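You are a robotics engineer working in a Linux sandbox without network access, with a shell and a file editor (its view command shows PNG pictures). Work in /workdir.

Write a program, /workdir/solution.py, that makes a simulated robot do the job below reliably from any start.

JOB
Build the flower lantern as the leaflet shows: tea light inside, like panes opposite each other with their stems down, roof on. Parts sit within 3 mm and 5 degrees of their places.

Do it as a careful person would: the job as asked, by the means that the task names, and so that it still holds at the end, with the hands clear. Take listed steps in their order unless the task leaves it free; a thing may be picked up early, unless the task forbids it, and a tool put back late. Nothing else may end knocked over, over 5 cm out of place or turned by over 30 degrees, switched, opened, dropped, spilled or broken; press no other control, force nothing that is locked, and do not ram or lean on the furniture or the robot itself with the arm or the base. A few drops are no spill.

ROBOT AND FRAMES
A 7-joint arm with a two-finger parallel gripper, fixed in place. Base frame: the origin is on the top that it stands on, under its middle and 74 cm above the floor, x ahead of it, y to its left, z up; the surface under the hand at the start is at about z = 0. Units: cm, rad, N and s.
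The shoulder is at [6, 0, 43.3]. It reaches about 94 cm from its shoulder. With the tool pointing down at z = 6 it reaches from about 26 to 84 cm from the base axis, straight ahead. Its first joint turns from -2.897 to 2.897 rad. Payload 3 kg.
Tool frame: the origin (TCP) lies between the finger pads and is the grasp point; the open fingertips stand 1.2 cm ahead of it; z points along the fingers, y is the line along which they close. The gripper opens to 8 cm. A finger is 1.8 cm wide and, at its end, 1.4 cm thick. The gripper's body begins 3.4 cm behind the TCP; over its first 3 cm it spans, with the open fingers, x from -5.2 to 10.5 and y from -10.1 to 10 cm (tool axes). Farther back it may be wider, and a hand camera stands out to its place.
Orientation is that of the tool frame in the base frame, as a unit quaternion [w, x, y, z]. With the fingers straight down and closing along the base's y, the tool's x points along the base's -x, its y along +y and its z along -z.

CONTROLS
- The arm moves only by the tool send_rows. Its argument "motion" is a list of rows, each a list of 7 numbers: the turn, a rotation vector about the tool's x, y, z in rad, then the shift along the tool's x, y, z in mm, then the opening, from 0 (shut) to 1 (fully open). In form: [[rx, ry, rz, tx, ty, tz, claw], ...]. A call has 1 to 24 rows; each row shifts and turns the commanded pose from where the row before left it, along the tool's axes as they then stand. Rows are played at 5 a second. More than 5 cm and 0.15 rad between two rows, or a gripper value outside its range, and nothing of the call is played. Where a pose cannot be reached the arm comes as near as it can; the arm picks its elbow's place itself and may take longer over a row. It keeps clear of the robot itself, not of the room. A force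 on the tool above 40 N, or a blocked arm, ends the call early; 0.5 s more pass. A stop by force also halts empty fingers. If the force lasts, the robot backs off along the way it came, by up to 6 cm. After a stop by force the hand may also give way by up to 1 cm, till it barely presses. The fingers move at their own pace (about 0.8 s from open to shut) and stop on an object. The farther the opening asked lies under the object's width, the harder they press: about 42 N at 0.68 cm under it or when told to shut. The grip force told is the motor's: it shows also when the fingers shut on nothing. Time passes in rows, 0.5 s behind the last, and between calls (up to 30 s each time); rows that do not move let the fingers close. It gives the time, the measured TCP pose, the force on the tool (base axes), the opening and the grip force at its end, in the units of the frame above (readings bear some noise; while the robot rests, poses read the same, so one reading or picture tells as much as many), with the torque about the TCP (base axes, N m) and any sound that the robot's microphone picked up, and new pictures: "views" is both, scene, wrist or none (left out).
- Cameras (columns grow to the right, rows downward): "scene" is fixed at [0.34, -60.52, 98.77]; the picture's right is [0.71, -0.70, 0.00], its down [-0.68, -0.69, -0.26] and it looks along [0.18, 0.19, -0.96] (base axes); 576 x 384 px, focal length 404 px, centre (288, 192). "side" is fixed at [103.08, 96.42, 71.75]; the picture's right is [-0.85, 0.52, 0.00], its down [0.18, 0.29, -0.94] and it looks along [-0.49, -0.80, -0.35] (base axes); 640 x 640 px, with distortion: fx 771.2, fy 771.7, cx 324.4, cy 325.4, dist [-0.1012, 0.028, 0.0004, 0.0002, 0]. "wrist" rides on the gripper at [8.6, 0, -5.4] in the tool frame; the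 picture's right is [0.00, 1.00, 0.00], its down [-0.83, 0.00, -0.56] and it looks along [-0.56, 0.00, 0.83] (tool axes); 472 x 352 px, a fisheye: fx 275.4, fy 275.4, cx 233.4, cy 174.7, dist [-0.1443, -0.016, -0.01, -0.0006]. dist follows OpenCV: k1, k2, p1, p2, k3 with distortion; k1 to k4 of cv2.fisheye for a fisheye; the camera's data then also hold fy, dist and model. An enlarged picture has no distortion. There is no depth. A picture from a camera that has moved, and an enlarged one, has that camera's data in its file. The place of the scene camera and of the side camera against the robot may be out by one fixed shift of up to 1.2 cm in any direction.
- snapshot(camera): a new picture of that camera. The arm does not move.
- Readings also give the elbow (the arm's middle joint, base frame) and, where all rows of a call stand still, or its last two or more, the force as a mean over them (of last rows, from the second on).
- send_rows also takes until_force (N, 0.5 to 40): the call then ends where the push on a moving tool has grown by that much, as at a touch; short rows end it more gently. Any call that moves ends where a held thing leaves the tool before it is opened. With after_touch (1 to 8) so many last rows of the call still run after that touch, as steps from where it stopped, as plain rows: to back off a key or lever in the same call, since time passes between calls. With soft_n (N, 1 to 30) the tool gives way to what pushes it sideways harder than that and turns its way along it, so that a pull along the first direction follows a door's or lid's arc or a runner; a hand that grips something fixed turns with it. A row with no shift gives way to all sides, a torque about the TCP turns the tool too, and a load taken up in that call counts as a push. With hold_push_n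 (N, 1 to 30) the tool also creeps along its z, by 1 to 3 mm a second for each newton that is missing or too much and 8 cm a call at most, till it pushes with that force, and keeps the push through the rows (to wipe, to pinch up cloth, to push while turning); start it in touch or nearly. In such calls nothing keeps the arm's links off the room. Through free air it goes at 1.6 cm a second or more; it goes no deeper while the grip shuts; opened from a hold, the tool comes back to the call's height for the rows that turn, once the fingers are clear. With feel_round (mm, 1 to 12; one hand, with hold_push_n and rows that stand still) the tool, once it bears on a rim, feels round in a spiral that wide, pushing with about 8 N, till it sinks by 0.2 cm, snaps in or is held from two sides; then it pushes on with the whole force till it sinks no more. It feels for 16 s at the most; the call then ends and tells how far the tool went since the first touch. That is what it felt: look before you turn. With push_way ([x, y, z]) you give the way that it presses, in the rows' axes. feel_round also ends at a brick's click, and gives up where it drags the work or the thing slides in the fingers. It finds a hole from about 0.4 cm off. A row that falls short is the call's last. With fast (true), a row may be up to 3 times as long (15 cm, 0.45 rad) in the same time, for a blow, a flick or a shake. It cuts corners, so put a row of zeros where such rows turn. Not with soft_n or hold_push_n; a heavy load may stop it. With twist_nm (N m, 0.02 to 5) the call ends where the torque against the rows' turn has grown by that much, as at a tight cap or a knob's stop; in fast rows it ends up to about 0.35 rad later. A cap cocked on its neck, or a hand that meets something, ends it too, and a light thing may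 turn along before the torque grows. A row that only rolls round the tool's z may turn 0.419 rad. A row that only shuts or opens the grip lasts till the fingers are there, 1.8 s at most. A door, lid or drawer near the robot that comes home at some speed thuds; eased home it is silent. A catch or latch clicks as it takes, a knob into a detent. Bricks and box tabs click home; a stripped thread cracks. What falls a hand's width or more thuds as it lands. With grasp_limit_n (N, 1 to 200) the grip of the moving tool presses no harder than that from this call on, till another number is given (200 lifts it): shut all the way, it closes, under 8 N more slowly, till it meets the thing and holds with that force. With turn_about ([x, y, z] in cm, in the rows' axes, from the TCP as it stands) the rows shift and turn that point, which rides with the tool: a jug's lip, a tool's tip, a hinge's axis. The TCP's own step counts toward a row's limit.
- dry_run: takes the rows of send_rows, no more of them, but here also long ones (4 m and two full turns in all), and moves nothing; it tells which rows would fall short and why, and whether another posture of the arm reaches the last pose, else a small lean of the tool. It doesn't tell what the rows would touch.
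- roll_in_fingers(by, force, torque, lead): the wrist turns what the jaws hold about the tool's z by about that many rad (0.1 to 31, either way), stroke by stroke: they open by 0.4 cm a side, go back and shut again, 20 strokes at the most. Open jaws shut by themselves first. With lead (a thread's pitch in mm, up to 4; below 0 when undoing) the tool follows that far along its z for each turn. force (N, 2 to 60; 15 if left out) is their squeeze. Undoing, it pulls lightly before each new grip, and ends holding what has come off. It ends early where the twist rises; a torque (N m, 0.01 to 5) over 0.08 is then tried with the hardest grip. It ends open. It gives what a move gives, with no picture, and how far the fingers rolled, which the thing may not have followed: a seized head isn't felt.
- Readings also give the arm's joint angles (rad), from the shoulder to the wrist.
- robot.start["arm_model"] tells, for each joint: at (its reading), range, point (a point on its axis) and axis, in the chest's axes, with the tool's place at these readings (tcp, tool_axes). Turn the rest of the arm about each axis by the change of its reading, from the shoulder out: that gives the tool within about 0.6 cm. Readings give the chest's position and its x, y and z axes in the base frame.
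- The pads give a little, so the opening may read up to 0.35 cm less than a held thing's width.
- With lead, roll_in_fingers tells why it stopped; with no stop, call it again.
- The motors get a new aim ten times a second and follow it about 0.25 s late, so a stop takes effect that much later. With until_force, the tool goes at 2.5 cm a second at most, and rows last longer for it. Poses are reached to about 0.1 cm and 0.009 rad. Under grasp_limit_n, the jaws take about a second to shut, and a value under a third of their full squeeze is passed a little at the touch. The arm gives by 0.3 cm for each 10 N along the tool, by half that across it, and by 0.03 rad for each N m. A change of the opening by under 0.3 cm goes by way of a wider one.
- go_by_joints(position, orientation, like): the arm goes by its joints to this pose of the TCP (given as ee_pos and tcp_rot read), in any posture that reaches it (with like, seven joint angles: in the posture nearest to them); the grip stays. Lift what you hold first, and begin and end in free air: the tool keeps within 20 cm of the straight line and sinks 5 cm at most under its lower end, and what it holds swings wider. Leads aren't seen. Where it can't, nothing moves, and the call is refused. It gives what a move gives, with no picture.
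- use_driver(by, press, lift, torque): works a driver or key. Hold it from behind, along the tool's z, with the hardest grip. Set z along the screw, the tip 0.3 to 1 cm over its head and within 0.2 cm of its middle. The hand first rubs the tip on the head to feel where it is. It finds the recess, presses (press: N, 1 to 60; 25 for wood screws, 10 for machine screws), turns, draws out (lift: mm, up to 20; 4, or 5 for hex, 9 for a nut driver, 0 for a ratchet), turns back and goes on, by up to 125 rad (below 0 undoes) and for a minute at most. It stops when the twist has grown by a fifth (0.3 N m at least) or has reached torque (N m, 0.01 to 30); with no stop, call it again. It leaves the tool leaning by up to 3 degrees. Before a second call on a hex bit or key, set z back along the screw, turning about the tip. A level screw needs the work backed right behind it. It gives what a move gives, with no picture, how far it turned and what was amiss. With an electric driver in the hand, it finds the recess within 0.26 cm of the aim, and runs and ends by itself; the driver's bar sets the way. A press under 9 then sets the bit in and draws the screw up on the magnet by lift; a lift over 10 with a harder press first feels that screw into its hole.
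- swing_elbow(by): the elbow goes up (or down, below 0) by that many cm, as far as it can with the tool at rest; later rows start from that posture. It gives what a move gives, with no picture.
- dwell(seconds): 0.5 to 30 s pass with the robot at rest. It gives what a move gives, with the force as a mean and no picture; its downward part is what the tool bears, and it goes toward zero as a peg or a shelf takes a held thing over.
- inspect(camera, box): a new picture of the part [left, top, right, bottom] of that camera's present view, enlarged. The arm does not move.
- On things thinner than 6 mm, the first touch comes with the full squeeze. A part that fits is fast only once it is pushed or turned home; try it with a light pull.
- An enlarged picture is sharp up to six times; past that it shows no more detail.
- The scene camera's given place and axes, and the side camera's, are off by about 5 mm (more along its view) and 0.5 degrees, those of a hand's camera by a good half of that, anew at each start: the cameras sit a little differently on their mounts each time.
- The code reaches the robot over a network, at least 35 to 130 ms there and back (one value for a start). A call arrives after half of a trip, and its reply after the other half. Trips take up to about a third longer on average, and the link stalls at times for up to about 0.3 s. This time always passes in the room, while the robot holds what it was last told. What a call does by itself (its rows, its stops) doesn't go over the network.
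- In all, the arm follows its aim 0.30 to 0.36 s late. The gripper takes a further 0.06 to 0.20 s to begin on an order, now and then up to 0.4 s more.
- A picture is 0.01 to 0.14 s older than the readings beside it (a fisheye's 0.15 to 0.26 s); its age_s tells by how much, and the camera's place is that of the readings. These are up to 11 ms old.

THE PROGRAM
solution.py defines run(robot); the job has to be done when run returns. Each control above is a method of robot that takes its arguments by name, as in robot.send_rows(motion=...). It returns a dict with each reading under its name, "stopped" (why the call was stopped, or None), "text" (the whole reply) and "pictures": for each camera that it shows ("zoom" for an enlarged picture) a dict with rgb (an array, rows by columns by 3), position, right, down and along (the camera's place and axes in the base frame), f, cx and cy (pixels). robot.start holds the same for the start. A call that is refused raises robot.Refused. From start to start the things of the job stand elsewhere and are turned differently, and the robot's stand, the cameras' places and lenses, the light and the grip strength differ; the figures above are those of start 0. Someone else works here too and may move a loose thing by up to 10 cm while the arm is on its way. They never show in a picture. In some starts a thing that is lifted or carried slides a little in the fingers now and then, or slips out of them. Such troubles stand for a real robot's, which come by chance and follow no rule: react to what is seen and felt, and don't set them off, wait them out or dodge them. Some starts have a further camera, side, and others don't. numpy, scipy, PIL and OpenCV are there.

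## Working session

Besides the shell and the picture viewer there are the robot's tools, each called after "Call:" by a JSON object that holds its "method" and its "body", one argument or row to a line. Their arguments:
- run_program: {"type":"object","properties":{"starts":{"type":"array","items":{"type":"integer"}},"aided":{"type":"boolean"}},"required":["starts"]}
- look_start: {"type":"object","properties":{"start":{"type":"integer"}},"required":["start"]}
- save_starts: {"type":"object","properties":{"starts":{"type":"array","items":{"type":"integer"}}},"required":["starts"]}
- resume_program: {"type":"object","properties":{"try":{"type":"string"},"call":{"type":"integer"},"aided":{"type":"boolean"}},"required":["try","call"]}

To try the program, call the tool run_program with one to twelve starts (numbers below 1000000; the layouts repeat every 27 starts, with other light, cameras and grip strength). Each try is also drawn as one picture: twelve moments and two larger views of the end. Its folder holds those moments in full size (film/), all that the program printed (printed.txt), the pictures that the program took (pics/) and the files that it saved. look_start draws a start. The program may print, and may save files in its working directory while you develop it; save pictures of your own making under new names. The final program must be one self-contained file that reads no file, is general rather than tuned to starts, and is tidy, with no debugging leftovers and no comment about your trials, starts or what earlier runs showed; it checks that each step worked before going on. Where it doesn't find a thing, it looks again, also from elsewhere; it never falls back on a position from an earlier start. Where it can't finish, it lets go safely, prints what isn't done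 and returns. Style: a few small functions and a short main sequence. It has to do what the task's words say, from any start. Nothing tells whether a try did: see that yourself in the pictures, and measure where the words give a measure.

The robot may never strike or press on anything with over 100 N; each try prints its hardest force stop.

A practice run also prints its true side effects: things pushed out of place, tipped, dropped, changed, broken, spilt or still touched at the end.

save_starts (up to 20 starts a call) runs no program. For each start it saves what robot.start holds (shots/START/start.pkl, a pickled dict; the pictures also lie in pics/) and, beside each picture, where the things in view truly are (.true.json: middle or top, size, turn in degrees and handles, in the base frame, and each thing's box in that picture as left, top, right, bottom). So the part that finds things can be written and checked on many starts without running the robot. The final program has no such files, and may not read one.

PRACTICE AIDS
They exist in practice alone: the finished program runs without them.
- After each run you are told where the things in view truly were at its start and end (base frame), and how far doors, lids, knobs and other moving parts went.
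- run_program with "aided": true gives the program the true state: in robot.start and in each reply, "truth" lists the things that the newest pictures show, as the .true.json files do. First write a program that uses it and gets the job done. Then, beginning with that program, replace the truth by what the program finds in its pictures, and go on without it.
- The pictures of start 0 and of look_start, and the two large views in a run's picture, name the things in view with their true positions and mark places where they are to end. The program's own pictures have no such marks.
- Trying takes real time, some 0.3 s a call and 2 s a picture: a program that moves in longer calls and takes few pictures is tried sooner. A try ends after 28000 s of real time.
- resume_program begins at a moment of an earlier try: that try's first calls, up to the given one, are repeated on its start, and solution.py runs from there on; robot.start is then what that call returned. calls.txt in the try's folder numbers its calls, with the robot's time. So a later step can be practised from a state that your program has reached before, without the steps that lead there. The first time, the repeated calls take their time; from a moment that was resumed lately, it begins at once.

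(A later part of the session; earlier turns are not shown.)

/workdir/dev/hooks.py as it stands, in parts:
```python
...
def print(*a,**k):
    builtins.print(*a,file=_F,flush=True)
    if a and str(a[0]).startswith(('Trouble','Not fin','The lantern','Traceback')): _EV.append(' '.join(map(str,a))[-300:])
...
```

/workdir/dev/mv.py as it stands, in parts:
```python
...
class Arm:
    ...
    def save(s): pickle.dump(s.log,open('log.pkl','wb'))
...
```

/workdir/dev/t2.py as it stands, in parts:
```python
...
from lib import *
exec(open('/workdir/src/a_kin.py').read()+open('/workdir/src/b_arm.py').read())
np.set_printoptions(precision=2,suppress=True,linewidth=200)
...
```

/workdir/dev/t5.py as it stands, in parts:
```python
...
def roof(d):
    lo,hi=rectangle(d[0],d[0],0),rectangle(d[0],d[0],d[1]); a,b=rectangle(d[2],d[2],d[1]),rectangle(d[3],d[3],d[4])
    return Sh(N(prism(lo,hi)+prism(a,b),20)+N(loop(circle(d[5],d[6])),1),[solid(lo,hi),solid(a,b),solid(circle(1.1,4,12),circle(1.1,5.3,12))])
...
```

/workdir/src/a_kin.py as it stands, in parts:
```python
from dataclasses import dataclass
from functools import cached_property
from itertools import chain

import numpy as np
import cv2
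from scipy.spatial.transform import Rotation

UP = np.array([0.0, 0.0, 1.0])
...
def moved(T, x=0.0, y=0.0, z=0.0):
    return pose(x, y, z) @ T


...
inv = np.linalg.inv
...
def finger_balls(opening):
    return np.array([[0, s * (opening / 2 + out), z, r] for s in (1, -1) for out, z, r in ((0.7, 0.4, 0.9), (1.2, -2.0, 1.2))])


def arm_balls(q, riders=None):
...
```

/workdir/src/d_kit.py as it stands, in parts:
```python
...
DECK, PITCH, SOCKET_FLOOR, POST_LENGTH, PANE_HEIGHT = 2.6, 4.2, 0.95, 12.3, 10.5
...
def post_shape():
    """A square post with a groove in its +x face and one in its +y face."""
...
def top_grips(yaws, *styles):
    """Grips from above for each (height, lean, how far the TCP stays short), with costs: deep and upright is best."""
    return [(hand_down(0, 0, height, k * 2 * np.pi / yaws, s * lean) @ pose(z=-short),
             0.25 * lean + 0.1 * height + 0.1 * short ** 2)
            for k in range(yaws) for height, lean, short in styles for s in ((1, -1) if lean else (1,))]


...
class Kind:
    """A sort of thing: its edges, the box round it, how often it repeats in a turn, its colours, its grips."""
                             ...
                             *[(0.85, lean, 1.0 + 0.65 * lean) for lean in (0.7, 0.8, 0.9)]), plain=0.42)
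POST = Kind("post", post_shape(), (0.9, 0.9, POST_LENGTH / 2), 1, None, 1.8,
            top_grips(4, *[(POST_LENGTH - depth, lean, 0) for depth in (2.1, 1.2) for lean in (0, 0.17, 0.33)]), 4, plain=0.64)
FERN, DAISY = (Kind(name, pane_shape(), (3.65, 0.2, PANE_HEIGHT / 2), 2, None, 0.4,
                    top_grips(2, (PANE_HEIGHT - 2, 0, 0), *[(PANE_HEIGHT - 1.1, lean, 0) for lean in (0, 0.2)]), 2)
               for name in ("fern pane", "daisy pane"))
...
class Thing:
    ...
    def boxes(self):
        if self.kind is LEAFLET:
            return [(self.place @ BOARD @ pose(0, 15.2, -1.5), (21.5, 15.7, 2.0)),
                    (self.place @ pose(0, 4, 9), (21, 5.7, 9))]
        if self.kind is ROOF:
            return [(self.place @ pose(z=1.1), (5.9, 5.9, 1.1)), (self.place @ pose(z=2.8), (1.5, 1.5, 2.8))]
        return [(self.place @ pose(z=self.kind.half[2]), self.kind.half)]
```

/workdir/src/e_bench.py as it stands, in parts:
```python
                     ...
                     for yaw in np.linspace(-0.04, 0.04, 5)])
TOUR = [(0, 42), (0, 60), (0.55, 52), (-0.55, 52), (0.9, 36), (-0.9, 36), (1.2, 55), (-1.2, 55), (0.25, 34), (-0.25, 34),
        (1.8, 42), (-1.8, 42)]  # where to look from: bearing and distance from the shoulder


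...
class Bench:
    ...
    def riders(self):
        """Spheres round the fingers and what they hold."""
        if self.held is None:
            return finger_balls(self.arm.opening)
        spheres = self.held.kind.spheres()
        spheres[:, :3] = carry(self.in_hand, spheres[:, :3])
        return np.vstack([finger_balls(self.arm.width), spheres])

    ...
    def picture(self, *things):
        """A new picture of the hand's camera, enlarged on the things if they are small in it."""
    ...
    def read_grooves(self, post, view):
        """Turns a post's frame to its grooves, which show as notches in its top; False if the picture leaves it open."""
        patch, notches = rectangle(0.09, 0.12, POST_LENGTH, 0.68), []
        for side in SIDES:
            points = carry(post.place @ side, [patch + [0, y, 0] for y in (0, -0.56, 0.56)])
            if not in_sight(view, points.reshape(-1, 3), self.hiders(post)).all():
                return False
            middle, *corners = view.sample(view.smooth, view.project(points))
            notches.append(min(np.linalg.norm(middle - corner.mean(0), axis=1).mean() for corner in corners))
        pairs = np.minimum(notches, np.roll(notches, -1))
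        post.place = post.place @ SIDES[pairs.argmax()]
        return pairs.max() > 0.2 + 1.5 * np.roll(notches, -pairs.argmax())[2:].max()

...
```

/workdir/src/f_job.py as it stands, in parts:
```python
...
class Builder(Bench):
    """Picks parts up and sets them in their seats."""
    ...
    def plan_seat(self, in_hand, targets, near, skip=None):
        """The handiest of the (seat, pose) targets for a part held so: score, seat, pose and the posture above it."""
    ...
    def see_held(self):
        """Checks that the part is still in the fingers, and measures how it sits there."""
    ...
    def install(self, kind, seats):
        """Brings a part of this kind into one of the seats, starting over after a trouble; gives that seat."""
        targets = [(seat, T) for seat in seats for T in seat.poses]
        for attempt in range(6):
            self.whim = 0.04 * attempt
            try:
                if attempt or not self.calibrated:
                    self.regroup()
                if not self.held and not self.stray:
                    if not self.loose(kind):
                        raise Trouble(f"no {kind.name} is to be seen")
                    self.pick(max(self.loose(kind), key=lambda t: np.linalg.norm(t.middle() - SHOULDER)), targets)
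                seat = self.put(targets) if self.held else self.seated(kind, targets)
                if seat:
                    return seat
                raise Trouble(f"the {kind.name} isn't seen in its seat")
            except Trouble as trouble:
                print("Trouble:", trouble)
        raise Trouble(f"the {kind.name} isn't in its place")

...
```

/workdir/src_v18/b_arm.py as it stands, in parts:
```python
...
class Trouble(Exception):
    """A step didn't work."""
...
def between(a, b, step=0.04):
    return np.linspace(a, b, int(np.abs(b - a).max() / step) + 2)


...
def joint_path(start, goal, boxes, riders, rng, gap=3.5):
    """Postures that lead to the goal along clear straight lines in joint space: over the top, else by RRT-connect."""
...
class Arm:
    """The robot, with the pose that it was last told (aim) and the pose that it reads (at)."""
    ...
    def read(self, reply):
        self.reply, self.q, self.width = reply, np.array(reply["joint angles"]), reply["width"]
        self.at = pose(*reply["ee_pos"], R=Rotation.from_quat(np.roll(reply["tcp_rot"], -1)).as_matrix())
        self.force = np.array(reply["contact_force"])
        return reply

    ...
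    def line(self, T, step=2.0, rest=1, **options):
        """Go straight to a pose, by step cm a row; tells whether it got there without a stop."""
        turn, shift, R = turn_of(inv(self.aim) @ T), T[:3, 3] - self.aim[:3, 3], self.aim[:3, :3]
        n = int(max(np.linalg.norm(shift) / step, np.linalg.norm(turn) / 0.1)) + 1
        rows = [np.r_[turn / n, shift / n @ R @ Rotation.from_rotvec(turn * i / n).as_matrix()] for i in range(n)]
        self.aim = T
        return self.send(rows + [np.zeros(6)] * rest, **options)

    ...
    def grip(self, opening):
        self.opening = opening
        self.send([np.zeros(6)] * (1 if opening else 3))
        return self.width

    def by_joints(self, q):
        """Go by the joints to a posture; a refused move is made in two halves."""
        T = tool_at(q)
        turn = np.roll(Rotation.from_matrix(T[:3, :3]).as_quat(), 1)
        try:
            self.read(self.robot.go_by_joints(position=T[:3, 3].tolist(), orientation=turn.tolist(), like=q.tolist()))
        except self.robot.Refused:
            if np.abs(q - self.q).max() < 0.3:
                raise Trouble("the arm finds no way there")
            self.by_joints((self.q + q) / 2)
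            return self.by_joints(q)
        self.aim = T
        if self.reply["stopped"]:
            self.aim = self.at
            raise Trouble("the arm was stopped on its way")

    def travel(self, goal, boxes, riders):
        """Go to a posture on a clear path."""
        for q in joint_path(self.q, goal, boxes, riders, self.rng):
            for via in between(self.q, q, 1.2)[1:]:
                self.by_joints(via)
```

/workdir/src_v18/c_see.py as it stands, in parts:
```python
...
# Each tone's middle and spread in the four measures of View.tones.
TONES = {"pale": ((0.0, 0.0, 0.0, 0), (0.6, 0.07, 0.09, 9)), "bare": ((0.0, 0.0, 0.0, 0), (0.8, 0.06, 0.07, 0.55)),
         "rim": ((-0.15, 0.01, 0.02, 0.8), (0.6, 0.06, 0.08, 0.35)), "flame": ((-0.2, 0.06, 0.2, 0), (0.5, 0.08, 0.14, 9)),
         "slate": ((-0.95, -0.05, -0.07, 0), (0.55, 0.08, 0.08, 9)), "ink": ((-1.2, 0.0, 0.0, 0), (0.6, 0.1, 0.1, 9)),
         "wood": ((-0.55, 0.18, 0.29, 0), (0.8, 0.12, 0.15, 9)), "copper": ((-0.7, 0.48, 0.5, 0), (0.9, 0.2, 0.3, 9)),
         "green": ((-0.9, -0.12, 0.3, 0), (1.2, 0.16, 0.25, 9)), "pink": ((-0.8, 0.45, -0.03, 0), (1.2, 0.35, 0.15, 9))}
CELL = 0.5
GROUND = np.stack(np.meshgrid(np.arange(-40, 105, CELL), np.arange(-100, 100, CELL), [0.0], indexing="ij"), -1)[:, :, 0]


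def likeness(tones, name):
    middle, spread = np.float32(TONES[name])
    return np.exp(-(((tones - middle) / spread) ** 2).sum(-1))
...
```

View /workdir/pics/a1.png

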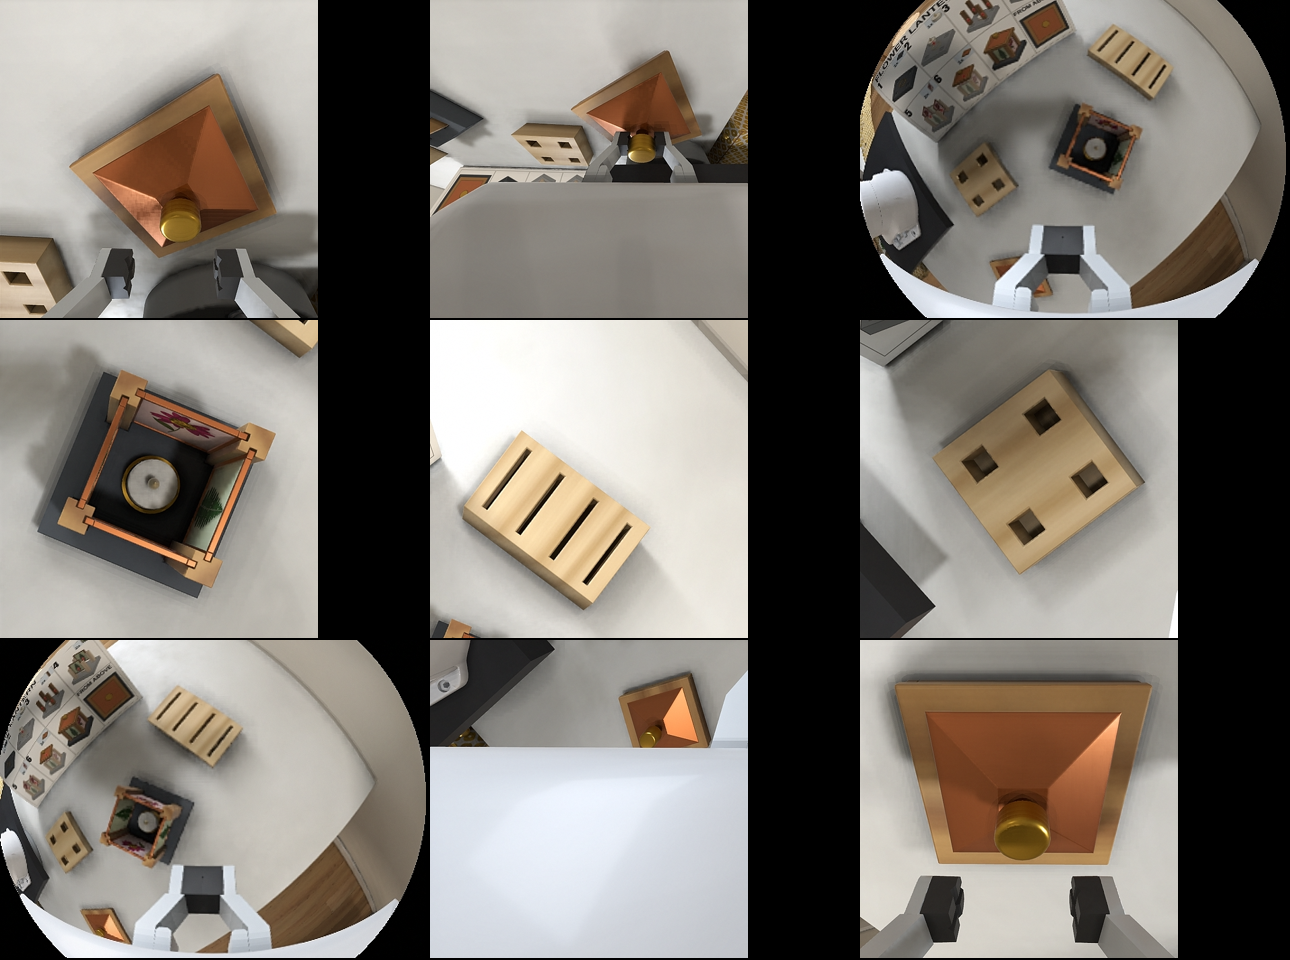

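```bash
cd /workdir && python3 - <<'E'
import pickle
L=pickle.load(open('runs/018_start5019/log.pkl','rb'))
for n in ('zoom','wrist'):
    e=next(e for e in L if e['name']==n); print({k:v for k,v in e['pic'].items() if k!='rgb'})
E
awk 'length>120 {print FILENAME": "FNR": "length}' src/*.py
```

```text
{'position': array([46.32, -0.53, 49.88]), 'right': array([ 0.966 , -0.2588,  0.0011]), 'down': array([-0.2588, -0.966 , -0.0032]), 'along': array([ 0.0018,  0.0028, -1.    ]), 'f': 110.1, 'cx': 235.8, 'cy': 235.8, 'age_s': 0.232}
{'position': array([46.32, -0.53, 49.88]), 'right': array([ 0.966 , -0.2588,  0.0011]), 'down': array([-0.2588, -0.966 , -0.0032]), 'along': array([ 0.0018,  0.0028, -1.    ]), 'f': 275.4, 'cx': 233.4, 'cy': 174.7, 'fy': 275.4, 'dist': array([-0.1443, -0.016 , -0.01  , -0.0006]), 'model': 'fisheye', 'age_s': 0.213}
src/a_kin.py: 140: 127
src/c_see.py: 57: 123
src/d_kit.py: 120: 127
src/e_bench.py: 16: 121
src/e_bench.py: 213: 121
```

```bash
cd /workdir && python3 - <<'E'
import json,glob,collections
print(collections.Counter((json.load(open(f)).get('model'),round(json.load(open(f)).get('f',0)/20)*20) for f in glob.glob('shots/*/pics/*wrist.json')))
def sub(f,a,b):
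    s=open(f).read(); assert s.count(a)==1,(f,a,s.count(a)); open(f,'w').write(s.replace(a,b))
sub('src/a_kin.py','''from dataclasses import dataclass
''','''"""Builds the flower lantern: tea light, four posts, two fern panes, two daisy panes, roof.

The hand's camera finds each thing by its colours and measures it by its edges. Each part is gripped from above,
measured again in the fingers, carried on a clear path, lowered into its seat by feel and checked in a picture.
After a trouble the robot looks at the whole table anew and takes the step again. Units: cm, rad, N.
"""
from dataclasses import dataclass
''')
sub('src/a_kin.py','''import numpy as np
import cv2
''','''import cv2
import numpy as np
''')
sub('src/a_kin.py','''    return np.array([[0, s * (opening / 2 + out), z, r] for s in (1, -1) for out, z, r in ((0.7, 0.4, 0.9), (1.2, -2.0, 1.2))])
''','''    return np.array([[0, s * (opening / 2 + out), z, r]
                     for s in (1, -1) for out, z, r in ((0.7, 0.4, 0.9), (1.2, -2.0, 1.2))])
''')
sub('src/c_see.py','''TONES = {"pale": ((0.0, 0.0, 0.0, 0), (0.6, 0.07, 0.09, 9)), "bare": ((0.0, 0.0, 0.0, 0), (0.8, 0.06, 0.07, 0.55)),
         "rim": ((-0.15, 0.01, 0.02, 0.8), (0.6, 0.06, 0.08, 0.35)), "flame": ((-0.2, 0.06, 0.2, 0), (0.5, 0.08, 0.14, 9)),
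         "slate": ((-0.95, -0.05, -0.07, 0), (0.55, 0.08, 0.08, 9)), "ink": ((-1.2, 0.0, 0.0, 0), (0.6, 0.1, 0.1, 9)),
         "wood": ((-0.55, 0.18, 0.29, 0), (0.8, 0.12, 0.15, 9)), "copper": ((-0.7, 0.48, 0.5, 0), (0.9, 0.2, 0.3, 9)),
         "green": ((-0.9, -0.12, 0.3, 0), (1.2, 0.16, 0.25, 9)), "pink": ((-0.8, 0.45, -0.03, 0), (1.2, 0.35, 0.15, 9))}
''','''TONES = {"pale": ((0.0, 0.0, 0.0, 0), (0.6, 0.07, 0.09, 9)),
         "bare": ((0.0, 0.0, 0.0, 0), (0.8, 0.06, 0.07, 0.55)),
         "rim": ((-0.15, 0.01, 0.02, 0.8), (0.6, 0.06, 0.08, 0.35)),
         "flame": ((-0.2, 0.06, 0.2, 0), (0.5, 0.08, 0.14, 9)),
         "slate": ((-0.95, -0.05, -0.07, 0), (0.55, 0.08, 0.08, 9)),
         "ink": ((-1.2, 0.0, 0.0, 0), (0.6, 0.1, 0.1, 9)),
         "wood": ((-0.55, 0.18, 0.29, 0), (0.8, 0.12, 0.15, 9)),
         "copper": ((-0.7, 0.48, 0.5, 0), (0.9, 0.2, 0.3, 9)),
         "green": ((-0.9, -0.12, 0.3, 0), (1.2, 0.16, 0.25, 9)),
         "pink": ((-0.8, 0.45, -0.03, 0), (1.2, 0.35, 0.15, 9))}
''')
sub('src/d_kit.py','''POST = Kind("post", post_shape(), (0.9, 0.9, POST_LENGTH / 2), 1, None, 1.8,
            top_grips(4, *[(POST_LENGTH - depth, lean, 0) for depth in (2.1, 1.2) for lean in (0, 0.17, 0.33)]), 4, plain=0.64)
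''','''POST = Kind("post", post_shape(), (0.9, 0.9, POST_LENGTH / 2), 1, None, 1.8,
            top_grips(4, *[(POST_LENGTH - depth, lean, 0) for depth in (2.1, 1.2) for lean in (0, 0.17, 0.33)]),
            count=4, plain=0.64)
''')
sub('src/d_kit.py','''for lean in (0, 0.2)]), 2)''','''for lean in (0, 0.2)]), count=2)''')
sub('src/e_bench.py','''TOUR = [(0, 42), (0, 60), (0.55, 52), (-0.55, 52), (0.9, 36), (-0.9, 36), (1.2, 55), (-1.2, 55), (0.25, 34), (-0.25, 34),
        (1.8, 42), (-1.8, 42)]  # where to look from: bearing and distance from the shoulder
''','''TOUR = [(0, 42), (0, 60), (0.55, 52), (-0.55, 52), (0.9, 36), (-0.9, 36), (1.2, 55), (-1.2, 55),
        (0.25, 34), (-0.25, 34), (1.8, 42), (-1.8, 42)]  # where to look from: bearing and distance from the shoulder
''')
sub('src/e_bench.py','''"""Turns a post's frame to its grooves, which show as notches in its top; False if the picture leaves it open."""''','''"""Turns a post's frame to its grooves, which show as notches in its top; False if they aren't plain."""''')
sub('src/b_arm.py','''            raise Trouble("the arm was stopped on its way")''','''            raise Trouble(f"the arm was stopped on its way ({self.reply['stopped']})")''')
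sub('src/f_job.py','''            except Trouble as trouble:
                print("Trouble:", trouble)''','''            except (Trouble, self.robot.Refused) as trouble:
                print("Trouble:", trouble)''')
E
awk 'length>120 {print FILENAME": "FNR": "length}' src/*.py
cat > dev/drops.py <<'E'


# forced slip-outs: (kind name ending, nth pick of it, moment)
_CNT={}
def _drop(self,why):
    print('Trouble forced drop',why,self.held.kind.name,self.arm.at[:3,3].round(1)); a=self.arm
    a.grip(a.width+0.8); a.grip(0)
_pick=Builder.pick
def pick(self,part,targets):
    k=part.kind.name[-4:]; self._key=None
    _pick(self,part,targets)
    _CNT[k]=_CNT.get(k,0)+1; self._key=(k,_CNT[k])
    if self._key+('lift',) in DROPS: _drop(self,'lift'); self.see_held()
Builder.pick=pick
_travel=Arm.travel
_put=Builder.put
def put(self,targets):
    if self._key and self._key+('carry',) in DROPS:
        self._key=None
        score,seat,T,q=self.plan_seat(self.in_hand,targets,self.arm.q)
        path=joint_path(self.arm.q,q,self.boxes(),self.riders(),self.arm.rng)
        vias=np.vstack([between(a,b,0.1) for a,b in zip([self.arm.q]+path,path)]); n=len(vias)*2//5
        self.arm.travel(vias[n],self.boxes(),self.riders()); _drop(self,'carry'); self.see_held()
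    return _put(self,targets)
Builder.put=put
_lower=Builder.lower
def lower(self,T,depth):
    if self._key and self._key+('seat',) in DROPS:
        self._key=None; self.arm.line(moved(T,z=depth-0.6)@inv(self.in_hand),step=0.2,until_force=4); _drop(self,'seat')
    return _lower(self,T,depth)
Builder.lower=lower
E
cat > dev/mkdrop.sh <<'E'
cd /workdir; (cat src/[a-g]_*.py dev/spy.py dev/hooks.py; echo "DROPS=$1"; cat dev/drops.py) > solution.py; python3 -c "import solution"
E
sh dev/mkdrop.sh "[('ight',1,'carry'),('post',2,'lift'),('post',4,'seat'),('pane',1,'lift'),('pane',4,'seat'),('roof',1,'carry')]"
```

```text
Counter({('fisheye', 280): 27})
src/d_kit.py: 123: 121
```

Call:
{"method": "run_program", "body": {
  "starts": [30001,31009,32021,33004,34016],
  "aided": true
}}

```text
start 30001: the program ran to its end; ended at 694 s after 476 calls; force stops 0; side effects: none; picture: runs/019_start30001/film.png
truly, at the start (base frame, cm): slate lantern base middle [42.6, -29.6, 1.6], turned -67.0 degrees; battery tea light middle [83.3, -34.6, 1.9], turned -19.0 degrees; grooved post middle [21.9, -22.1, 7.2], turned -6.0 degrees; grooved post middle [22.6, -16.2, 7.2], turned 84.0 degrees; grooved post middle [27.9, -22.8, 7.2], turned 84.0 degrees; grooved post middle [28.5, -16.8, 7.2], turned 174.0 degrees; fern pane middle [66.1, -23.8, 6.1], turned -8.0 degrees; daisy pane middle [66.7, -19.4, 6.1], turned -8.0 degrees; fern pane middle [67.3, -15.0, 6.1], turned -8.0 degrees; daisy pane middle [68.0, -10.7, 6.1], turned -8.0 degrees; lantern roof middle [9.4, -24.3, 2.8], turned 4.0 degrees; post holder middle [25.2, -19.5, 1.5], turned -6.0 degrees
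truly, at the end (base frame, cm): slate lantern base middle [42.6, -29.6, 1.6], turned -67.0 degrees; battery tea light middle [42.6, -29.6, 4.5], turned 18.0 degrees; grooved post middle [44.8, -24.1, 7.1], turned -157.0 degrees; grooved post middle [37.1, -27.3, 7.1], turned -67.0 degrees; grooved post middle [40.3, -35.1, 7.1], turned 23.0 degrees; grooved post middle [48.0, -31.8, 7.1], turned 113.0 degrees; fern pane middle [44.2, -33.4, 7.9], turned -157.0 degrees; daisy pane middle [46.4, -27.9, 7.9], turned -67.0 degrees; fern pane middle [41.0, -25.7, 7.9], turned -157.0 degrees; daisy pane middle [38.7, -31.2, 7.9], turned -67.0 degrees; lantern roof middle [42.5, -29.6, 15.1], turned -67.0 degrees; post holder middle [25.5, -19.4, 1.5], turned -5.0 degrees; pane holder middle [67.0, -17.2, 1.5], turned -8.0 degrees; lantern leaflet middle [39.6, 9.6, 13.3], turned 9.0 degrees
Trouble forced drop carry tea light [ 67.  -36.4  18.2]
Trouble: the tea light has slipped out
Trouble forced drop lift post [ 28.5 -16.9  15.7]
Trouble: the post has slipped out
Trouble forced drop seat post [ 44.8 -24.   12.2]
Trouble forced drop lift fern pane [ 66.1 -23.8  13.7]
Trouble: the fern pane has slipped out
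Trouble forced drop seat daisy pane [ 46.5 -28.1  21.1]
Trouble: the daisy pane has slipped out
Trouble: the arm was stopped on its way (the held thing left the tool; the commanded pose is now the measured one)
The lantern is built.

start 31009: the program ran to its end; ended at 744 s after 518 calls; force stops 0; side effects: none; picture: runs/019_start31009/film.png
truly, at the start (base frame, cm): slate lantern base middle [32.7, 12.8, 1.6], turned -176.0 degrees; battery tea light middle [47.4, 8.7, 1.9], turned -35.0 degrees; grooved post middle [25.5, -9.5, 7.2], turned 49.0 degrees; grooved post middle [20.9, -5.6, 7.2], turned 139.0 degrees; grooved post middle [29.4, -5.0, 7.2], turned 139.0 degrees; grooved post middle [24.8, -1.0, 7.2], turned -131.0 degrees; fern pane middle [56.2, 23.8, 6.1], turned 61.0 degrees; daisy pane middle [52.4, 25.9, 6.1], turned 61.0 degrees; fern pane middle [48.5, 28.0, 6.1], turned 61.0 degrees; daisy pane middle [44.7, 30.2, 6.1], turned 61.0 degrees; lantern roof middle [15.2, -18.8, 2.8], turned 31.0 degrees; post holder middle [25.1, -5.3, 1.5], turned 49.0 degrees
truly, at the end (base frame, cm): slate lantern base middle [32.7, 12.8, 1.6], turned -176.0 degrees; battery tea light middle [32.7, 12.7, 4.5], turned -61.0 degrees; grooved post middle [28.8, 8.2, 7.1], turned 4.0 degrees; grooved post middle [37.2, 8.9, 7.1], turned 95.0 degrees; grooved post middle [28.2, 16.6, 7.1], turned -86.0 degrees; grooved post middle [36.6, 17.3, 7.1], turned -176.0 degrees; fern pane middle [33.0, 8.5, 7.9], turned -176.0 degrees; daisy pane middle [36.9, 13.2, 7.9], turned -86.0 degrees; fern pane middle [32.4, 16.9, 7.9], turned -175.0 degrees; daisy pane middle [28.5, 12.4, 7.9], turned 94.0 degrees; lantern roof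 middle [32.8, 12.7, 15.1], turned -176.0 degrees; lantern leaflet middle [23.8, 34.0, 13.3], turned 57.0 degrees; post holder middle [25.2, -5.2, 1.5], turned 49.0 degrees; pane holder middle [50.4, 27.0, 1.5], turned 61.0 degrees
Trouble: the leaflet isn't to be seen
Trouble forced drop carry tea light [44.3 10.6 10. ]
Trouble: the tea light has slipped out
Trouble forced drop lift post [25.4 -9.4 15.8]
Trouble: the post has slipped out
Trouble forced drop seat post [36.6 17.3 12.4]
Trouble forced drop lift fern pane [56.2 23.8 16.3]
Trouble: the fern pane has slipped out
Trouble forced drop seat daisy pane [36.9 12.8 21.1]
Trouble: the daisy pane has slipped out
Trouble forced drop carry roof [43.6 -1.4 40.5]
Trouble: the roof has slipped out
The lantern is built.

start 32021: the program ran to its end; ended at 689 s after 468 calls; force stops 0; side effects: none; picture: runs/019_start32021/film.png
truly, at the start (base frame, cm): slate lantern base middle [44.5, -29.1, 1.6], turned -27.0 degrees; battery tea light middle [44.8, -12.1, 1.9], turned -29.0 degrees; grooved post middle [21.5, -15.8, 7.2], turned -7.0 degrees; grooved post middle [22.2, -9.9, 7.2], turned 83.0 degrees; grooved post middle [27.5, -16.5, 7.2], turned 83.0 degrees; grooved post middle [28.2, -10.6, 7.2], turned 173.0 degrees; fern pane middle [66.3, -27.4, 6.1], turned -10.0 degrees; daisy pane middle [67.0, -23.0, 6.1], turned -10.0 degrees; fern pane middle [67.8, -18.7, 6.1], turned -10.0 degrees; daisy pane middle [68.5, -14.4, 6.1], turned -10.0 degrees; lantern roof middle [5.9, -19.4, 2.8], turned 15.0 degrees; lantern leaflet middle [47.1, 10.2, 13.3], turned -3.0 degrees; pane holder middle [67.4, -20.9, 1.5], turned -10.0 degrees; post holder middle [24.9, -13.2, 1.5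], turned -7.0 degrees
truly, at the end (base frame, cm): slate lantern base middle [44.5, -29.1, 1.6], turned -27.0 degrees; battery tea light middle [44.5, -29.2, 4.5], turned -18.0 degrees; grooved post middle [42.7, -23.5, 7.1], turned -117.0 degrees; grooved post middle [46.3, -34.8, 7.1], turned 63.0 degrees; grooved post middle [50.2, -27.3, 7.1], turned 153.0 degrees; grooved post middle [38.9, -30.9, 7.1], turned -28.0 degrees; fern pane middle [42.6, -32.9, 7.9], turned -28.0 degrees; daisy pane middle [48.2, -31.1, 7.9], turned -117.0 degrees; fern pane middle [46.5, -25.5, 7.9], turned -28.0 degrees; daisy pane middle [40.8, -27.2, 7.9], turned -117.0 degrees; lantern roof middle [44.6, -29.1, 15.1], turned 63.0 degrees; pane holder middle [67.4, -20.7, 1.5], turned -10.0 degrees; post holder middle [24.9, -13.2, 1.5], turned -7.0 degrees; lantern leaflet middle [47.1, 10.2, 13.3], turned -3.0 degrees
Trouble forced drop carry tea light [ 44.8 -12.2  10.3]
Trouble: the tea light has slipped out
Trouble forced drop lift post [ 28.2 -10.6  15.6]
Trouble: the post has slipped out
Trouble forced drop seat post [ 42.7 -23.5  12.2]
Trouble forced drop lift fern pane [ 66.2 -27.4  13.8]
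Trouble: the fern pane has slipped out
Trouble forced drop seat daisy pane [ 48.3 -31.2  21.2]
Trouble: the daisy pane has slipped out
Trouble forced drop carry roof [ 17.6 -38.1  15.4]
Trouble: the roof has slipped out
The lantern is built.

start 33004: the program ran to its end; ended at 1007 s after 709 calls; force stops 1, the hardest at 43 N; side effects: none; picture: runs/019_start33004/film.png
truly, at the start (base frame, cm): slate lantern base middle [9.8, -28.1, 1.6], turned 4.0 degrees; battery tea light middle [27.9, -27.6, 1.9], turned 74.0 degrees; grooved post middle [24.2, -8.5, 7.2], turned -86.0 degrees; grooved post middle [30.1, -8.1, 7.2], turned 4.0 degrees; grooved post middle [24.6, -14.5, 7.2], turned 4.0 degrees; grooved post middle [30.6, -14.0, 7.2], turned 94.0 degrees; fern pane middle [20.1, -42.6, 6.1], turned -123.0 degrees; daisy pane middle [23.8, -45.0, 6.1], turned -123.0 degrees; fern pane middle [27.5, -47.4, 6.1], turned -123.0 degrees; daisy pane middle [31.2, -49.8, 6.1], turned -123.0 degrees; lantern roof middle [26.3, 11.6, 2.8], turned -70.0 degrees; lantern leaflet middle [52.1, -26.3, 13.3], turned -87.0 degrees; pane holder middle [25.6, -46.2, 1.5], turned -123.0 degrees; post holder middle [27.4, -11.3, 1.5], turned -86.0 degrees
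truly, at the end (base frame, cm): slate lantern base middle [9.8, -28.1, 1.6], turned 4.0 degrees; battery tea light middle [9.7, -28.1, 4.5], turned 162.0 degrees; grooved post middle [14.3, -32.0, 7.1], turned 94.0 degrees; grooved post middle [13.7, -23.6, 7.1], turned -176.0 degrees; grooved post middle [5.3, -24.1, 7.1], turned -86.0 degrees; grooved post middle [5.9, -32.5, 7.1], turned 4.0 degrees; fern pane middle [9.6, -23.9, 7.9], turned -176.0 degrees; daisy pane middle [5.6, -28.3, 7.9], turned 94.0 degrees; fern pane middle [10.1, -32.2, 7.9], turned -177.0 degrees; daisy pane middle [14.0, -27.7, 7.9], turned -87.0 degrees; lantern roof middle [34.7, -1.3, 4.3], turned -102.0 degrees; thick washer middle [31.3, 44.2, 4.0], turned -90.0 degrees
Trouble forced drop carry tea light [ 34.3 -31.1  15.9]
Trouble: the tea light has slipped out
Trouble forced drop lift post [30.  -8.1 15.6]
Trouble: the post has slipped out
Trouble forced drop seat post [  5.4 -24.2  13.7]
Trouble forced drop lift fern pane [ 27.4 -47.3  13.8]
Trouble: the fern pane has slipped out
Trouble: the arm was stopped on its way (the force on the tool passed its limit at 43 N (the readings are from after the stop); the commanded pose is now the measured one)
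Trouble forced drop seat daisy pane [ 14.1 -27.8  22.1]
Trouble: the daisy pane has slipped out
Trouble forced drop carry roof [33.3 -1.5 27.1]
Trouble: the roof has slipped out
Trouble: the roof isn't where it was
Trouble: the roof isn't to be seen
Trouble: the roof isn't to be seen
Trouble: the roof isn't where it was
Trouble: the roof isn't to be seen
Not finished, as the roof isn't in its place. Still to set in: roof

start 34016: the program ran to its end; ended at 613 s after 440 calls; force stops 0; side effects: none; picture: runs/019_start34016/film.png
truly, at the start (base frame, cm): slate lantern base middle [37.8, -11.7, 1.6], turned 119.0 degrees; battery tea light middle [42.5, -32.3, 1.9], turned 79.0 degrees; grooved post middle [15.6, -22.4, 7.2], turned 3.0 degrees; grooved post middle [15.3, -16.4, 7.2], turned 93.0 degrees; grooved post middle [21.6, -22.1, 7.2], turned 93.0 degrees; grooved post middle [21.3, -16.1, 7.2], turned -177.0 degrees; fern pane middle [60.9, -18.2, 6.1], turned 7.0 degrees; daisy pane middle [60.3, -13.8, 6.1], turned 7.0 degrees; fern pane middle [59.8, -9.5, 6.1], turned 7.0 degrees; daisy pane middle [59.2, -5.1, 6.1], turned 7.0 degrees; lantern roof middle [2.6, -23.7, 2.8], turned -28.0 degrees; post holder middle [18.5, -19.2, 1.5], turned 3.0 degrees
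truly, at the end (base frame, cm): slate lantern base middle [37.8, -11.7, 1.6], turned 119.0 degrees; battery tea light middle [37.8, -11.7, 4.5], turned 167.0 degrees; grooved post middle [32.1, -10.1, 7.1], turned -60.0 degrees; grooved post middle [39.4, -5.9, 7.1], turned -150.0 degrees; grooved post middle [43.5, -13.2, 7.1], turned 119.0 degrees; grooved post middle [36.2, -17.4, 7.1], turned 30.0 degrees; fern pane middle [60.8, -17.8, 6.0], turned 7.0 degrees; daisy pane middle [60.3, -13.8, 6.1], turned 7.0 degrees; fern pane middle [59.8, -9.5, 6.1], turned 7.0 degrees; daisy pane middle [59.2, -5.1, 6.1], turned 7.0 degrees; lantern roof middle [2.6, -23.7, 2.8], turned -28.0 degrees; pane holder middle [60.0, -11.6, 1.5], turned 7.0 degrees; lantern leaflet middle [47.0, 17.8, 13.3], turned 4.0 degrees
Trouble forced drop carry tea light [ 41.7 -20.9   9.6]
Trouble: the tea light has slipped out
Trouble: the tea light isn't where it was
Trouble forced drop lift post [ 15.6 -22.4  15.6]
Trouble: the post has slipped out
Trouble forced drop seat post [ 36.2 -17.4  12.3]
Trouble forced drop lift fern pane [ 61.  -18.2  13.8]
Trouble: the fern pane has slipped out
Trouble: the fern pane isn't where it was
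Trouble: the fern pane isn't where it was
Trouble: the fern pane isn't where it was
Trouble: the fern pane can't be gripped so that it can be set in
Trouble: not all parts in the pane rack are plain to see
Not finished, as the fern pane isn't in its place. Still to set in: fern pane, fern pane, daisy pane, daisy pane, roof
```

```bash
cd /workdir && echo "--33004"; grep -n -B12 -A3 "stopped on its way" runs/019_start33004/log.txt | cut -c1-200; echo "--34016"; grep -n "pane\|Trouble" runs/019_start34016/log.txt | sed -n '/drop lift fern/,$p' | grep -v "confirm\|COLOUR\|READ_" | cut -c1-210 | head -40; echo "--31009"; grep -n "leaflet" runs/019_start31009/log.txt | head -50 | cut -c1-170 | awk 'NR<=6 || NR%5==0'
```

```text
--33004
454-PLAN_GRIP fern pane h 8.5 lean 0.00 q [-1.08  0.48 -0.05  2.3   0.07  0.36  0.95]
455-   318 send 461.7 [21.4, -45.57, 27.0] F [ 0.1 -0.1 -0.1] T [0.01, 0.02, 0.01] w 2.11 0.0  
456-   319 go_b 464.0 [24.41, -47.17, 20.69] F [-0.1 -0.3 -0.4] T [0.0, -0.02, 0.0] w 2.11 0.1 q [-0.99  0.28 -0.19  2.38  0.07  0.49 -0.09] dq 0.06  
457-   320 go_b 466.4 [27.51, -47.29, 13.76] F [ 0.8 -0.1 -0.1] T [0.01, 0.01, -0.01] w 2.11 0.0 q [-1.05  0.48 -0.08  2.3   0.1   0.36  0.93] dq 0.03  
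458-   321 send 467.5 [27.5, -47.28, 13.76] F [0.1 0.2 0.1] T [-0.01, 0.0, -0.02] w 2.11 0.0  
459-LOC pick fern pane ok 0.81 pic [84] f466 [ 27.5 -47.3   6. ] d [0.01 0.01 0.  ] [ 0.    -0.     0.005] ERR [-0.03 -0.06 -0.05] yaw 0.5 tilt 0
460-   323 send 469.0 [27.53, -47.27, 13.03] F [ 0.1 -0.2  0.4] T [-0.01, 0.02, 0.03] w 2.11 0.1  
461-   324 send 471.6 [27.45, -47.38, 9.28] F [-0.1 -0.1  0.6] T [0.01, 0.04, 0.02] w 2.11 0.1  
462-   325 send 473.1 [27.45, -47.39, 9.27] F [-0.2 -0.   0.1] T [-0.02, -0.01, -0.02] w 0.36 26.5  
463-   326 send 475.5 [27.47, -47.28, 13.74] F [ 0.3 -0.5 -0.2] T [0.05, 0.01, -0.02] w 0.36 25.9  
464-LOC see_held fern pane ok 0.84 pic [85] f308 [ 27.5 -47.1  10.6] d [ 0.03 -0.03  0.05] [0.    0.004 0.004] ERR [-0.06  0.08  0.07] yaw -0.3 tilt 0
465-   328 go_b 479.1 [1.08, -67.06, 32.37] F [-2.  -0.5  0. ] T [0.15, -0.09, -0.03] w 0.36 25.8 q [-1.32  0.41 -0.35  1.89  0.32  0.65  0.7 ] dq 0.47 the force on the tool passed its limit at 43 N (
466:Trouble: the arm was stopped on its way (the force on the tool passed its limit at 43 N (the readings are from after the stop); the commanded pose is now the measured one)
467-   329 dwel 480.7 [1.22, -67.1, 32.15] F [-0.5  0.4 -0.5] T [-0.01, 0.02, 0.0] w 0.36 25.9  {'stops so far': '1, the hardest at 43 N'}
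468-   330 send 482.5 [1.33, -67.15, 38.05] F [-0.3  0.9 -1.6] T [-0.02, 0.02, 0.05] w 0.36 26.3  {'stops so far': '1, the hardest at 43 N'}
469-   331 go_b 484.7 [29.5, -31.72, 40.56] F [ 0.2  0.  -1.3] T [-0.01, 0.02, 0.0] w 0.37 25.8 q [-1.05 -0.4  -0.11  2.6   0.64  1.09  1.15] dq 0.05  {'stops so far': '1, the hardest at 43 N'}
--34016
513:Trouble forced drop lift fern pane [ 61.  -18.2  13.8]
516:Trouble: the fern pane has slipped out
536:LOC take_stock pane rack ok 0.79 pic [98] f512 [ 60.  -11.6   1.5] d [0.07 0.06 0.  ] [0.    0.    0.008] ERR [ 0.03 -0.03  0.  ] yaw 0.7 tilt 0
537:LOC take_stock fern pane NO 0.37 pic [98] f512 [ 60.9 -18.2   6. ] d [0. 0. 0.] [0. 0. 0.] ERR [ 0.12 -0.37  0.05] yaw 0.7 tilt 6
538:LOC take_stock fern pane ok 0.79 pic [98] f512 [ 60.3 -13.8   6. ] d [-0.    0.03  0.  ] [0.    0.001 0.004] ERR [ 0.03  0.02 -0.05] yaw 1.0 tilt 0
540:LOC take_stock fern pane ok 0.78 pic [98] f512 [59.8 -9.4  6. ] d [0.01 0.02 0.  ] [-0.     0.002  0.008] ERR [-0.05  0.08 -0.05] yaw 1.2 tilt 0
542:LOC take_stock fern pane ok 0.80 pic [98] f512 [59.2 -5.1  6. ] d [0.01 0.01 0.  ] [0.    0.002 0.007] ERR [-0.03  0.02 -0.05] yaw 1.1 tilt 0
546:LOC take_stock fern pane ok 0.61 pic [99] f525 [ 60.8 -17.9   6. ] d [-0.04  0.22  0.  ] [-0.013 -0.002 -0.003] ERR [ 0.03 -0.08  0.05] yaw 0.5 tilt 6
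548:PLAN_GRIP fern pane h 8.5 lean 0.00 q [-0.31  0.58 -0.01  2.1  -0.02  0.45 -0.43]
553:LOC pick fern pane NO 0.43 pic [100] f466 [ 60.8 -17.9   6. ] d [-0.  0.  0.] [ 0.  0. -0.] ERR [ 0.03 -0.08  0.05] yaw 0.5 tilt 6
554:Trouble: the fern pane isn't where it was
574:LOC take_stock pane rack ok 0.68 pic [106] f513 [ 60.  -11.7   1.5] d [-0.09 -0.03  0.  ] [0.    0.    0.005] ERR [-0.02 -0.07  0.  ] yaw 0.7 tilt 0
575:LOC take_stock fern pane NO 0.35 pic [106] f513 [ 60.9 -18.2   6. ] d [0. 0. 0.] [0. 0. 0.] ERR [ 0.06 -0.41  0.05] yaw 0.7 tilt 6
576:LOC take_stock fern pane ok 0.75 pic [106] f513 [ 60.3 -13.8   6. ] d [0.   0.03 0.  ] [0.    0.003 0.006] ERR [-0.02 -0.01 -0.05] yaw 1.0 tilt 0
578:LOC take_stock fern pane ok 0.77 pic [106] f513 [59.7 -9.5  6. ] d [0.01 0.03 0.  ] [0.    0.002 0.009] ERR [-0.1   0.04 -0.05] yaw 1.2 tilt 0
580:LOC take_stock fern pane ok 0.81 pic [106] f513 [59.1 -5.1  6. ] d [0.01 0.01 0.  ] [0.001 0.002 0.008] ERR [-0.08 -0.02 -0.05] yaw 1.2 tilt 0
584:LOC take_stock fern pane ok 0.59 pic [107] f516 [ 60.8 -17.8   6. ] d [0.02 0.28 0.  ] [-0.017  0.003 -0.001] ERR [ 0.05 -0.03  0.05] yaw 0.6 tilt 6
586:PLAN_GRIP fern pane h 9.4 lean 0.20 q [-0.29  0.62  0.    1.95 -0.15  0.76 -0.31]
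591:LOC pick fern pane NO 0.41 pic [108] f513 [ 60.8 -17.8   6. ] d [-0.  0.  0.] [0. 0. 0.] ERR [ 0.05 -0.03  0.05] yaw 0.6 tilt 6
592:Trouble: the fern pane isn't where it was
612:LOC take_stock pane rack ok 0.73 pic [114] f516 [ 60.  -11.6   1.5] d [0.11 0.06 0.  ] [0.    0.    0.008] ERR [0.01 0.01 0.  ] yaw 0.6 tilt 0
613:LOC take_stock fern pane NO 0.47 pic [114] f516 [ 60.9 -18.1   6. ] d [0. 0. 0.] [ 0.  0. -0.] ERR [ 0.09 -0.33  0.05] yaw 0.6 tilt 6
614:LOC take_stock fern pane ok 0.68 pic [114] f516 [ 60.3 -13.7   6. ] d [0.   0.03 0.  ] [0.    0.002 0.009] ERR [ 0.01  0.06 -0.05] yaw 1.1 tilt 0
616:LOC take_stock fern pane ok 0.82 pic [114] f516 [59.7 -9.4  6. ] d [ 0.    0.03 -0.  ] [0.001 0.003 0.01 ] ERR [-0.07  0.12 -0.05] yaw 1.2 tilt 0
618:LOC take_stock fern pane ok 0.99 pic [114] f516 [59.2 -5.   6. ] d [0.03 0.01 0.  ] [-0.001  0.001  0.005] ERR [-0.03  0.07 -0.05] yaw 0.9 tilt 0
622:LOC take_stock fern pane NO 0.48 pic [115] f512 [ 60.9 -18.1   6. ] d [0. 0. 0.] [ 0.  0. -0.] ERR [ 0.09 -0.33  0.05] yaw 0.6 tilt 6
627:LOC take_stock fern pane ok 0.62 pic [116] f514 [ 60.8 -17.7   6. ] d [0.02 0.35 0.  ] [-0.022  0.001  0.001] ERR [0.05 0.13 0.05] yaw 0.7 tilt 6
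629:PLAN_GRIP fern pane h 9.4 lean -0.20 q [-0.42  0.55  0.11  2.22  0.08  0.19 -0.55]
634:LOC pick fern pane NO 0.39 pic [117] f449 [ 60.8 -17.7   6. ] d [-0.  0.  0.] [ 0. -0.  0.] ERR [0.05 0.13 0.05] yaw 0.7 tilt 6
635:Trouble: the fern pane isn't where it was
655:LOC take_stock pane rack ok 0.76 pic [123] f516 [ 60.  -11.7   1.5] d [0.05 0.03 0.  ] [0.    0.    0.005] ERR [ 0.03 -0.06  0.  ] yaw 0.6 tilt 0
656:LOC take_stock fern pane NO 0.44 pic [123] f516 [ 60.9 -18.2   6. ] d [0. 0. 0.] [0. 0. 0.] ERR [ 0.1  -0.4   0.05] yaw 0.6 tilt 6
657:LOC take_stock fern pane ok 0.67 pic [123] f516 [ 60.3 -13.8   6. ] d [0.01 0.03 0.  ] [-0.001  0.001  0.007] ERR [ 0.03 -0.   -0.05] yaw 1.0 tilt 0
659:LOC take_stock fern pane ok 0.81 pic [123] f516 [59.8 -9.4  6. ] d [0.01 0.03 0.  ] [0.    0.002 0.009] ERR [-0.05  0.05 -0.05] yaw 1.1 tilt 0
661:LOC take_stock fern pane ok 0.97 pic [123] f516 [59.2 -5.1  6. ] d [0.02 0.   0.  ] [0.    0.001 0.005] ERR [-0.01 -0.01 -0.05] yaw 0.9 tilt 0
665:LOC take_stock fern pane NO 0.52 pic [124] f512 [ 60.9 -18.2   6. ] d [0. 0. 0.] [0. 0. 0.] ERR [ 0.1  -0.4   0.05] yaw 0.6 tilt 6
670:LOC take_stock fern pane ok 0.64 pic [125] f512 [ 60.8 -17.7   6. ] d [-0.02  0.38 -0.  ] [-0.024  0.     0.004] ERR [0.02 0.1  0.05] yaw 0.8 tilt 6
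672:Trouble: the fern pane can't be gripped so that it can be set in
703:LOC take_stock pane rack ok 0.90 pic [133] f601 [ 60.  -11.7   1.5] d [ 0.01 -0.01  0.  ] [ 0.     0.    -0.001] ERR [ 0.04 -0.07 -0.  ] yaw 0.4 tilt 0
704:LOC take_stock fern pane NO 0.39 pic [133] f601 [ 60.9 -18.2   6. ] d [0. 0. 0.] [0. 0. 0.] ERR [ 0.09 -0.42  0.05] yaw 0.4 tilt 6
--31009
5:LOC confirm leaflet NO 0.29 pic [0] f275 [ 26.  -11.5  13.2] d [0. 0. 0.] [0. 0. 0.] 
6:LOC confirm leaflet NO 0.20 pic [0] f275 [ 18.  -29.5  13.2] d [0. 0. 0.] [0. 0. 0.] 
7:LOC confirm leaflet NO 0.33 pic [0] f275 [ 11.5 -25.5  13.2] d [-0.  0.  0.] [0. 0. 0.] 
26:LOC confirm leaflet NO 0.24 pic [4] f275 [ 30.  -23.   13.2] d [-0.  0.  0.] [0. 0. 0.] 
27:LOC confirm leaflet NO 0.27 pic [4] f275 [ 21.  -30.5  13.2] d [ 0. -0.  0.] [0. 0. 0.] 
37:LOC confirm leaflet NO 0.14 pic [5] f275 [78.5 -1.  13.2] d [0. 0. 0.] [0. 0. 0.] 
60:LOC confirm leaflet ok 0.64 pic [7] f275 [18.  26.1 13.3] d [0.31 0.67 0.06] [ 0.     0.    -0.123] ERR [-5.76 -7.92  0.01] yaw -1.0 tilt 0
77:LOC confirm leaflet NO 0.33 pic [11] f275 [37.5 38.  13.2] d [0. 0. 0.] [ 0.  0. -0.] ERR [13.7   4.   -0.05] yaw 177.9 tilt 0
87:LOC confirm leaflet NO 0.08 pic [13] f275 [59.  -9.5 13.2] d [0. 0. 0.] [ 0.  0. -0.] 
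94:LOC confirm leaflet NO 0.23 pic [14] f275 [ 19.5 -30.5  13.2] d [ 0. -0.  0.] [0. 0. 0.] 
120:LOC confirm leaflet NO 0.18 pic [16] f275 [ 31.  -20.   13.2] d [0. 0. 0.] [ 0.  0. -0.] ERR [  7.2  -54.    -0.05] yaw 120.6 tilt 0
129:LOC confirm leaflet ok 0.88 pic [24] f169 [23.3 34.1 13.6] d [-0.13 -0.    0.18] [0.    0.    0.011] ERR [-0.48  0.08  0.33] yaw 0.0 tilt 0
611:COLOUR_MATCH leaflet 0.28 0.71 
```

```bash
cd /workdir && ls runs/019_start33004/film; python3 - <<'E'
import pickle,numpy as np
from PIL import Image
L=pickle.load(open('runs/019_start33004/log.pkl','rb'))
print([(i,e['n'],np.round(e['ee'])) for i,e in enumerate(L) if e['name']=='wrist'][:30])
W=Image.new('RGB',(1300,900))
import glob
a=Image.open(sorted(glob.glob('runs/019_start33004/film/*'))[7]).convert('RGB'); print(a.size); a.thumbnail((800,540)); W.paste(a,(0,0))
idx=[i for i,e in enumerate(L) if e['name']=='wrist' and e['ee'][1]<-35][:4]
for k,i in enumerate(idx): 
    im=Image.fromarray(L[i]['pic']['rgb']); W.paste(im,[(820,0),(820,400),(0,545),(340,545)][k])
W.save('pics/a1.png'); print(idx)
E
```

```text
00_0s.png
01_36s.png
02_74s.png
03_112s.png
04_161s.png
05_228s.png
06_358s.png
07_499s.png
08_648s.png
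09_761s.png
10_893s.png
11_1007s.png
[(0, 5, array([ 37., -25.,  41.])), (9, 33, array([ 26., -34.,  41.])), (20, 67, array([ 39., -22.,  41.])), (42, 154, array([ 41., -18.,  41.])), (77, 309, array([ 42., -17.,  41.])), (86, 333, array([ 30., -32.,  41.])), (90, 339, array([ 42., -44.,  41.])), (93, 344, array([ 51., -19.,  40.])), (94, 347, array([ 13., -49.,  41.])), (109, 421, array([ 39., -22.,  41.])), (126, 495, array([ 27., -34.,  41.])), (131, 502, array([ 45., -41.,  41.])), (134, 507, array([ 53., -15.,  41.])), (136, 511, array([ 12., -49.,  41.])), (137, 514, array([40., -1., 41.])), (140, 525, array([ 29., -32.,  41.])), (145, 532, array([ 39., -47.,  40.])), (147, 536, array([ 50., -23.,  41.])), (151, 542, array([  9., -49.,  41.])), (153, 546, array([39., -4., 41.])), (156, 552, array([ -5., -32.,  41.])), (158, 557, array([56., 16., 41.])), (159, 561, array([-23., -43.,  41.])), (160, 564, array([ 27., -24.,  41.])), (164, 570, array([ 17., -30.,  40.])), (167, 576, array([36., 26., 41.])), (168, 581, array([ 26., -34.,  41.])), (172, 587, array([ 38., -47.,  41.])), (175, 592, array([ 48., -26.,  41.])), (178, 597, array([ -0., -49.,  41.]))]
(640, 400)
[90, 94, 131, 136]
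```

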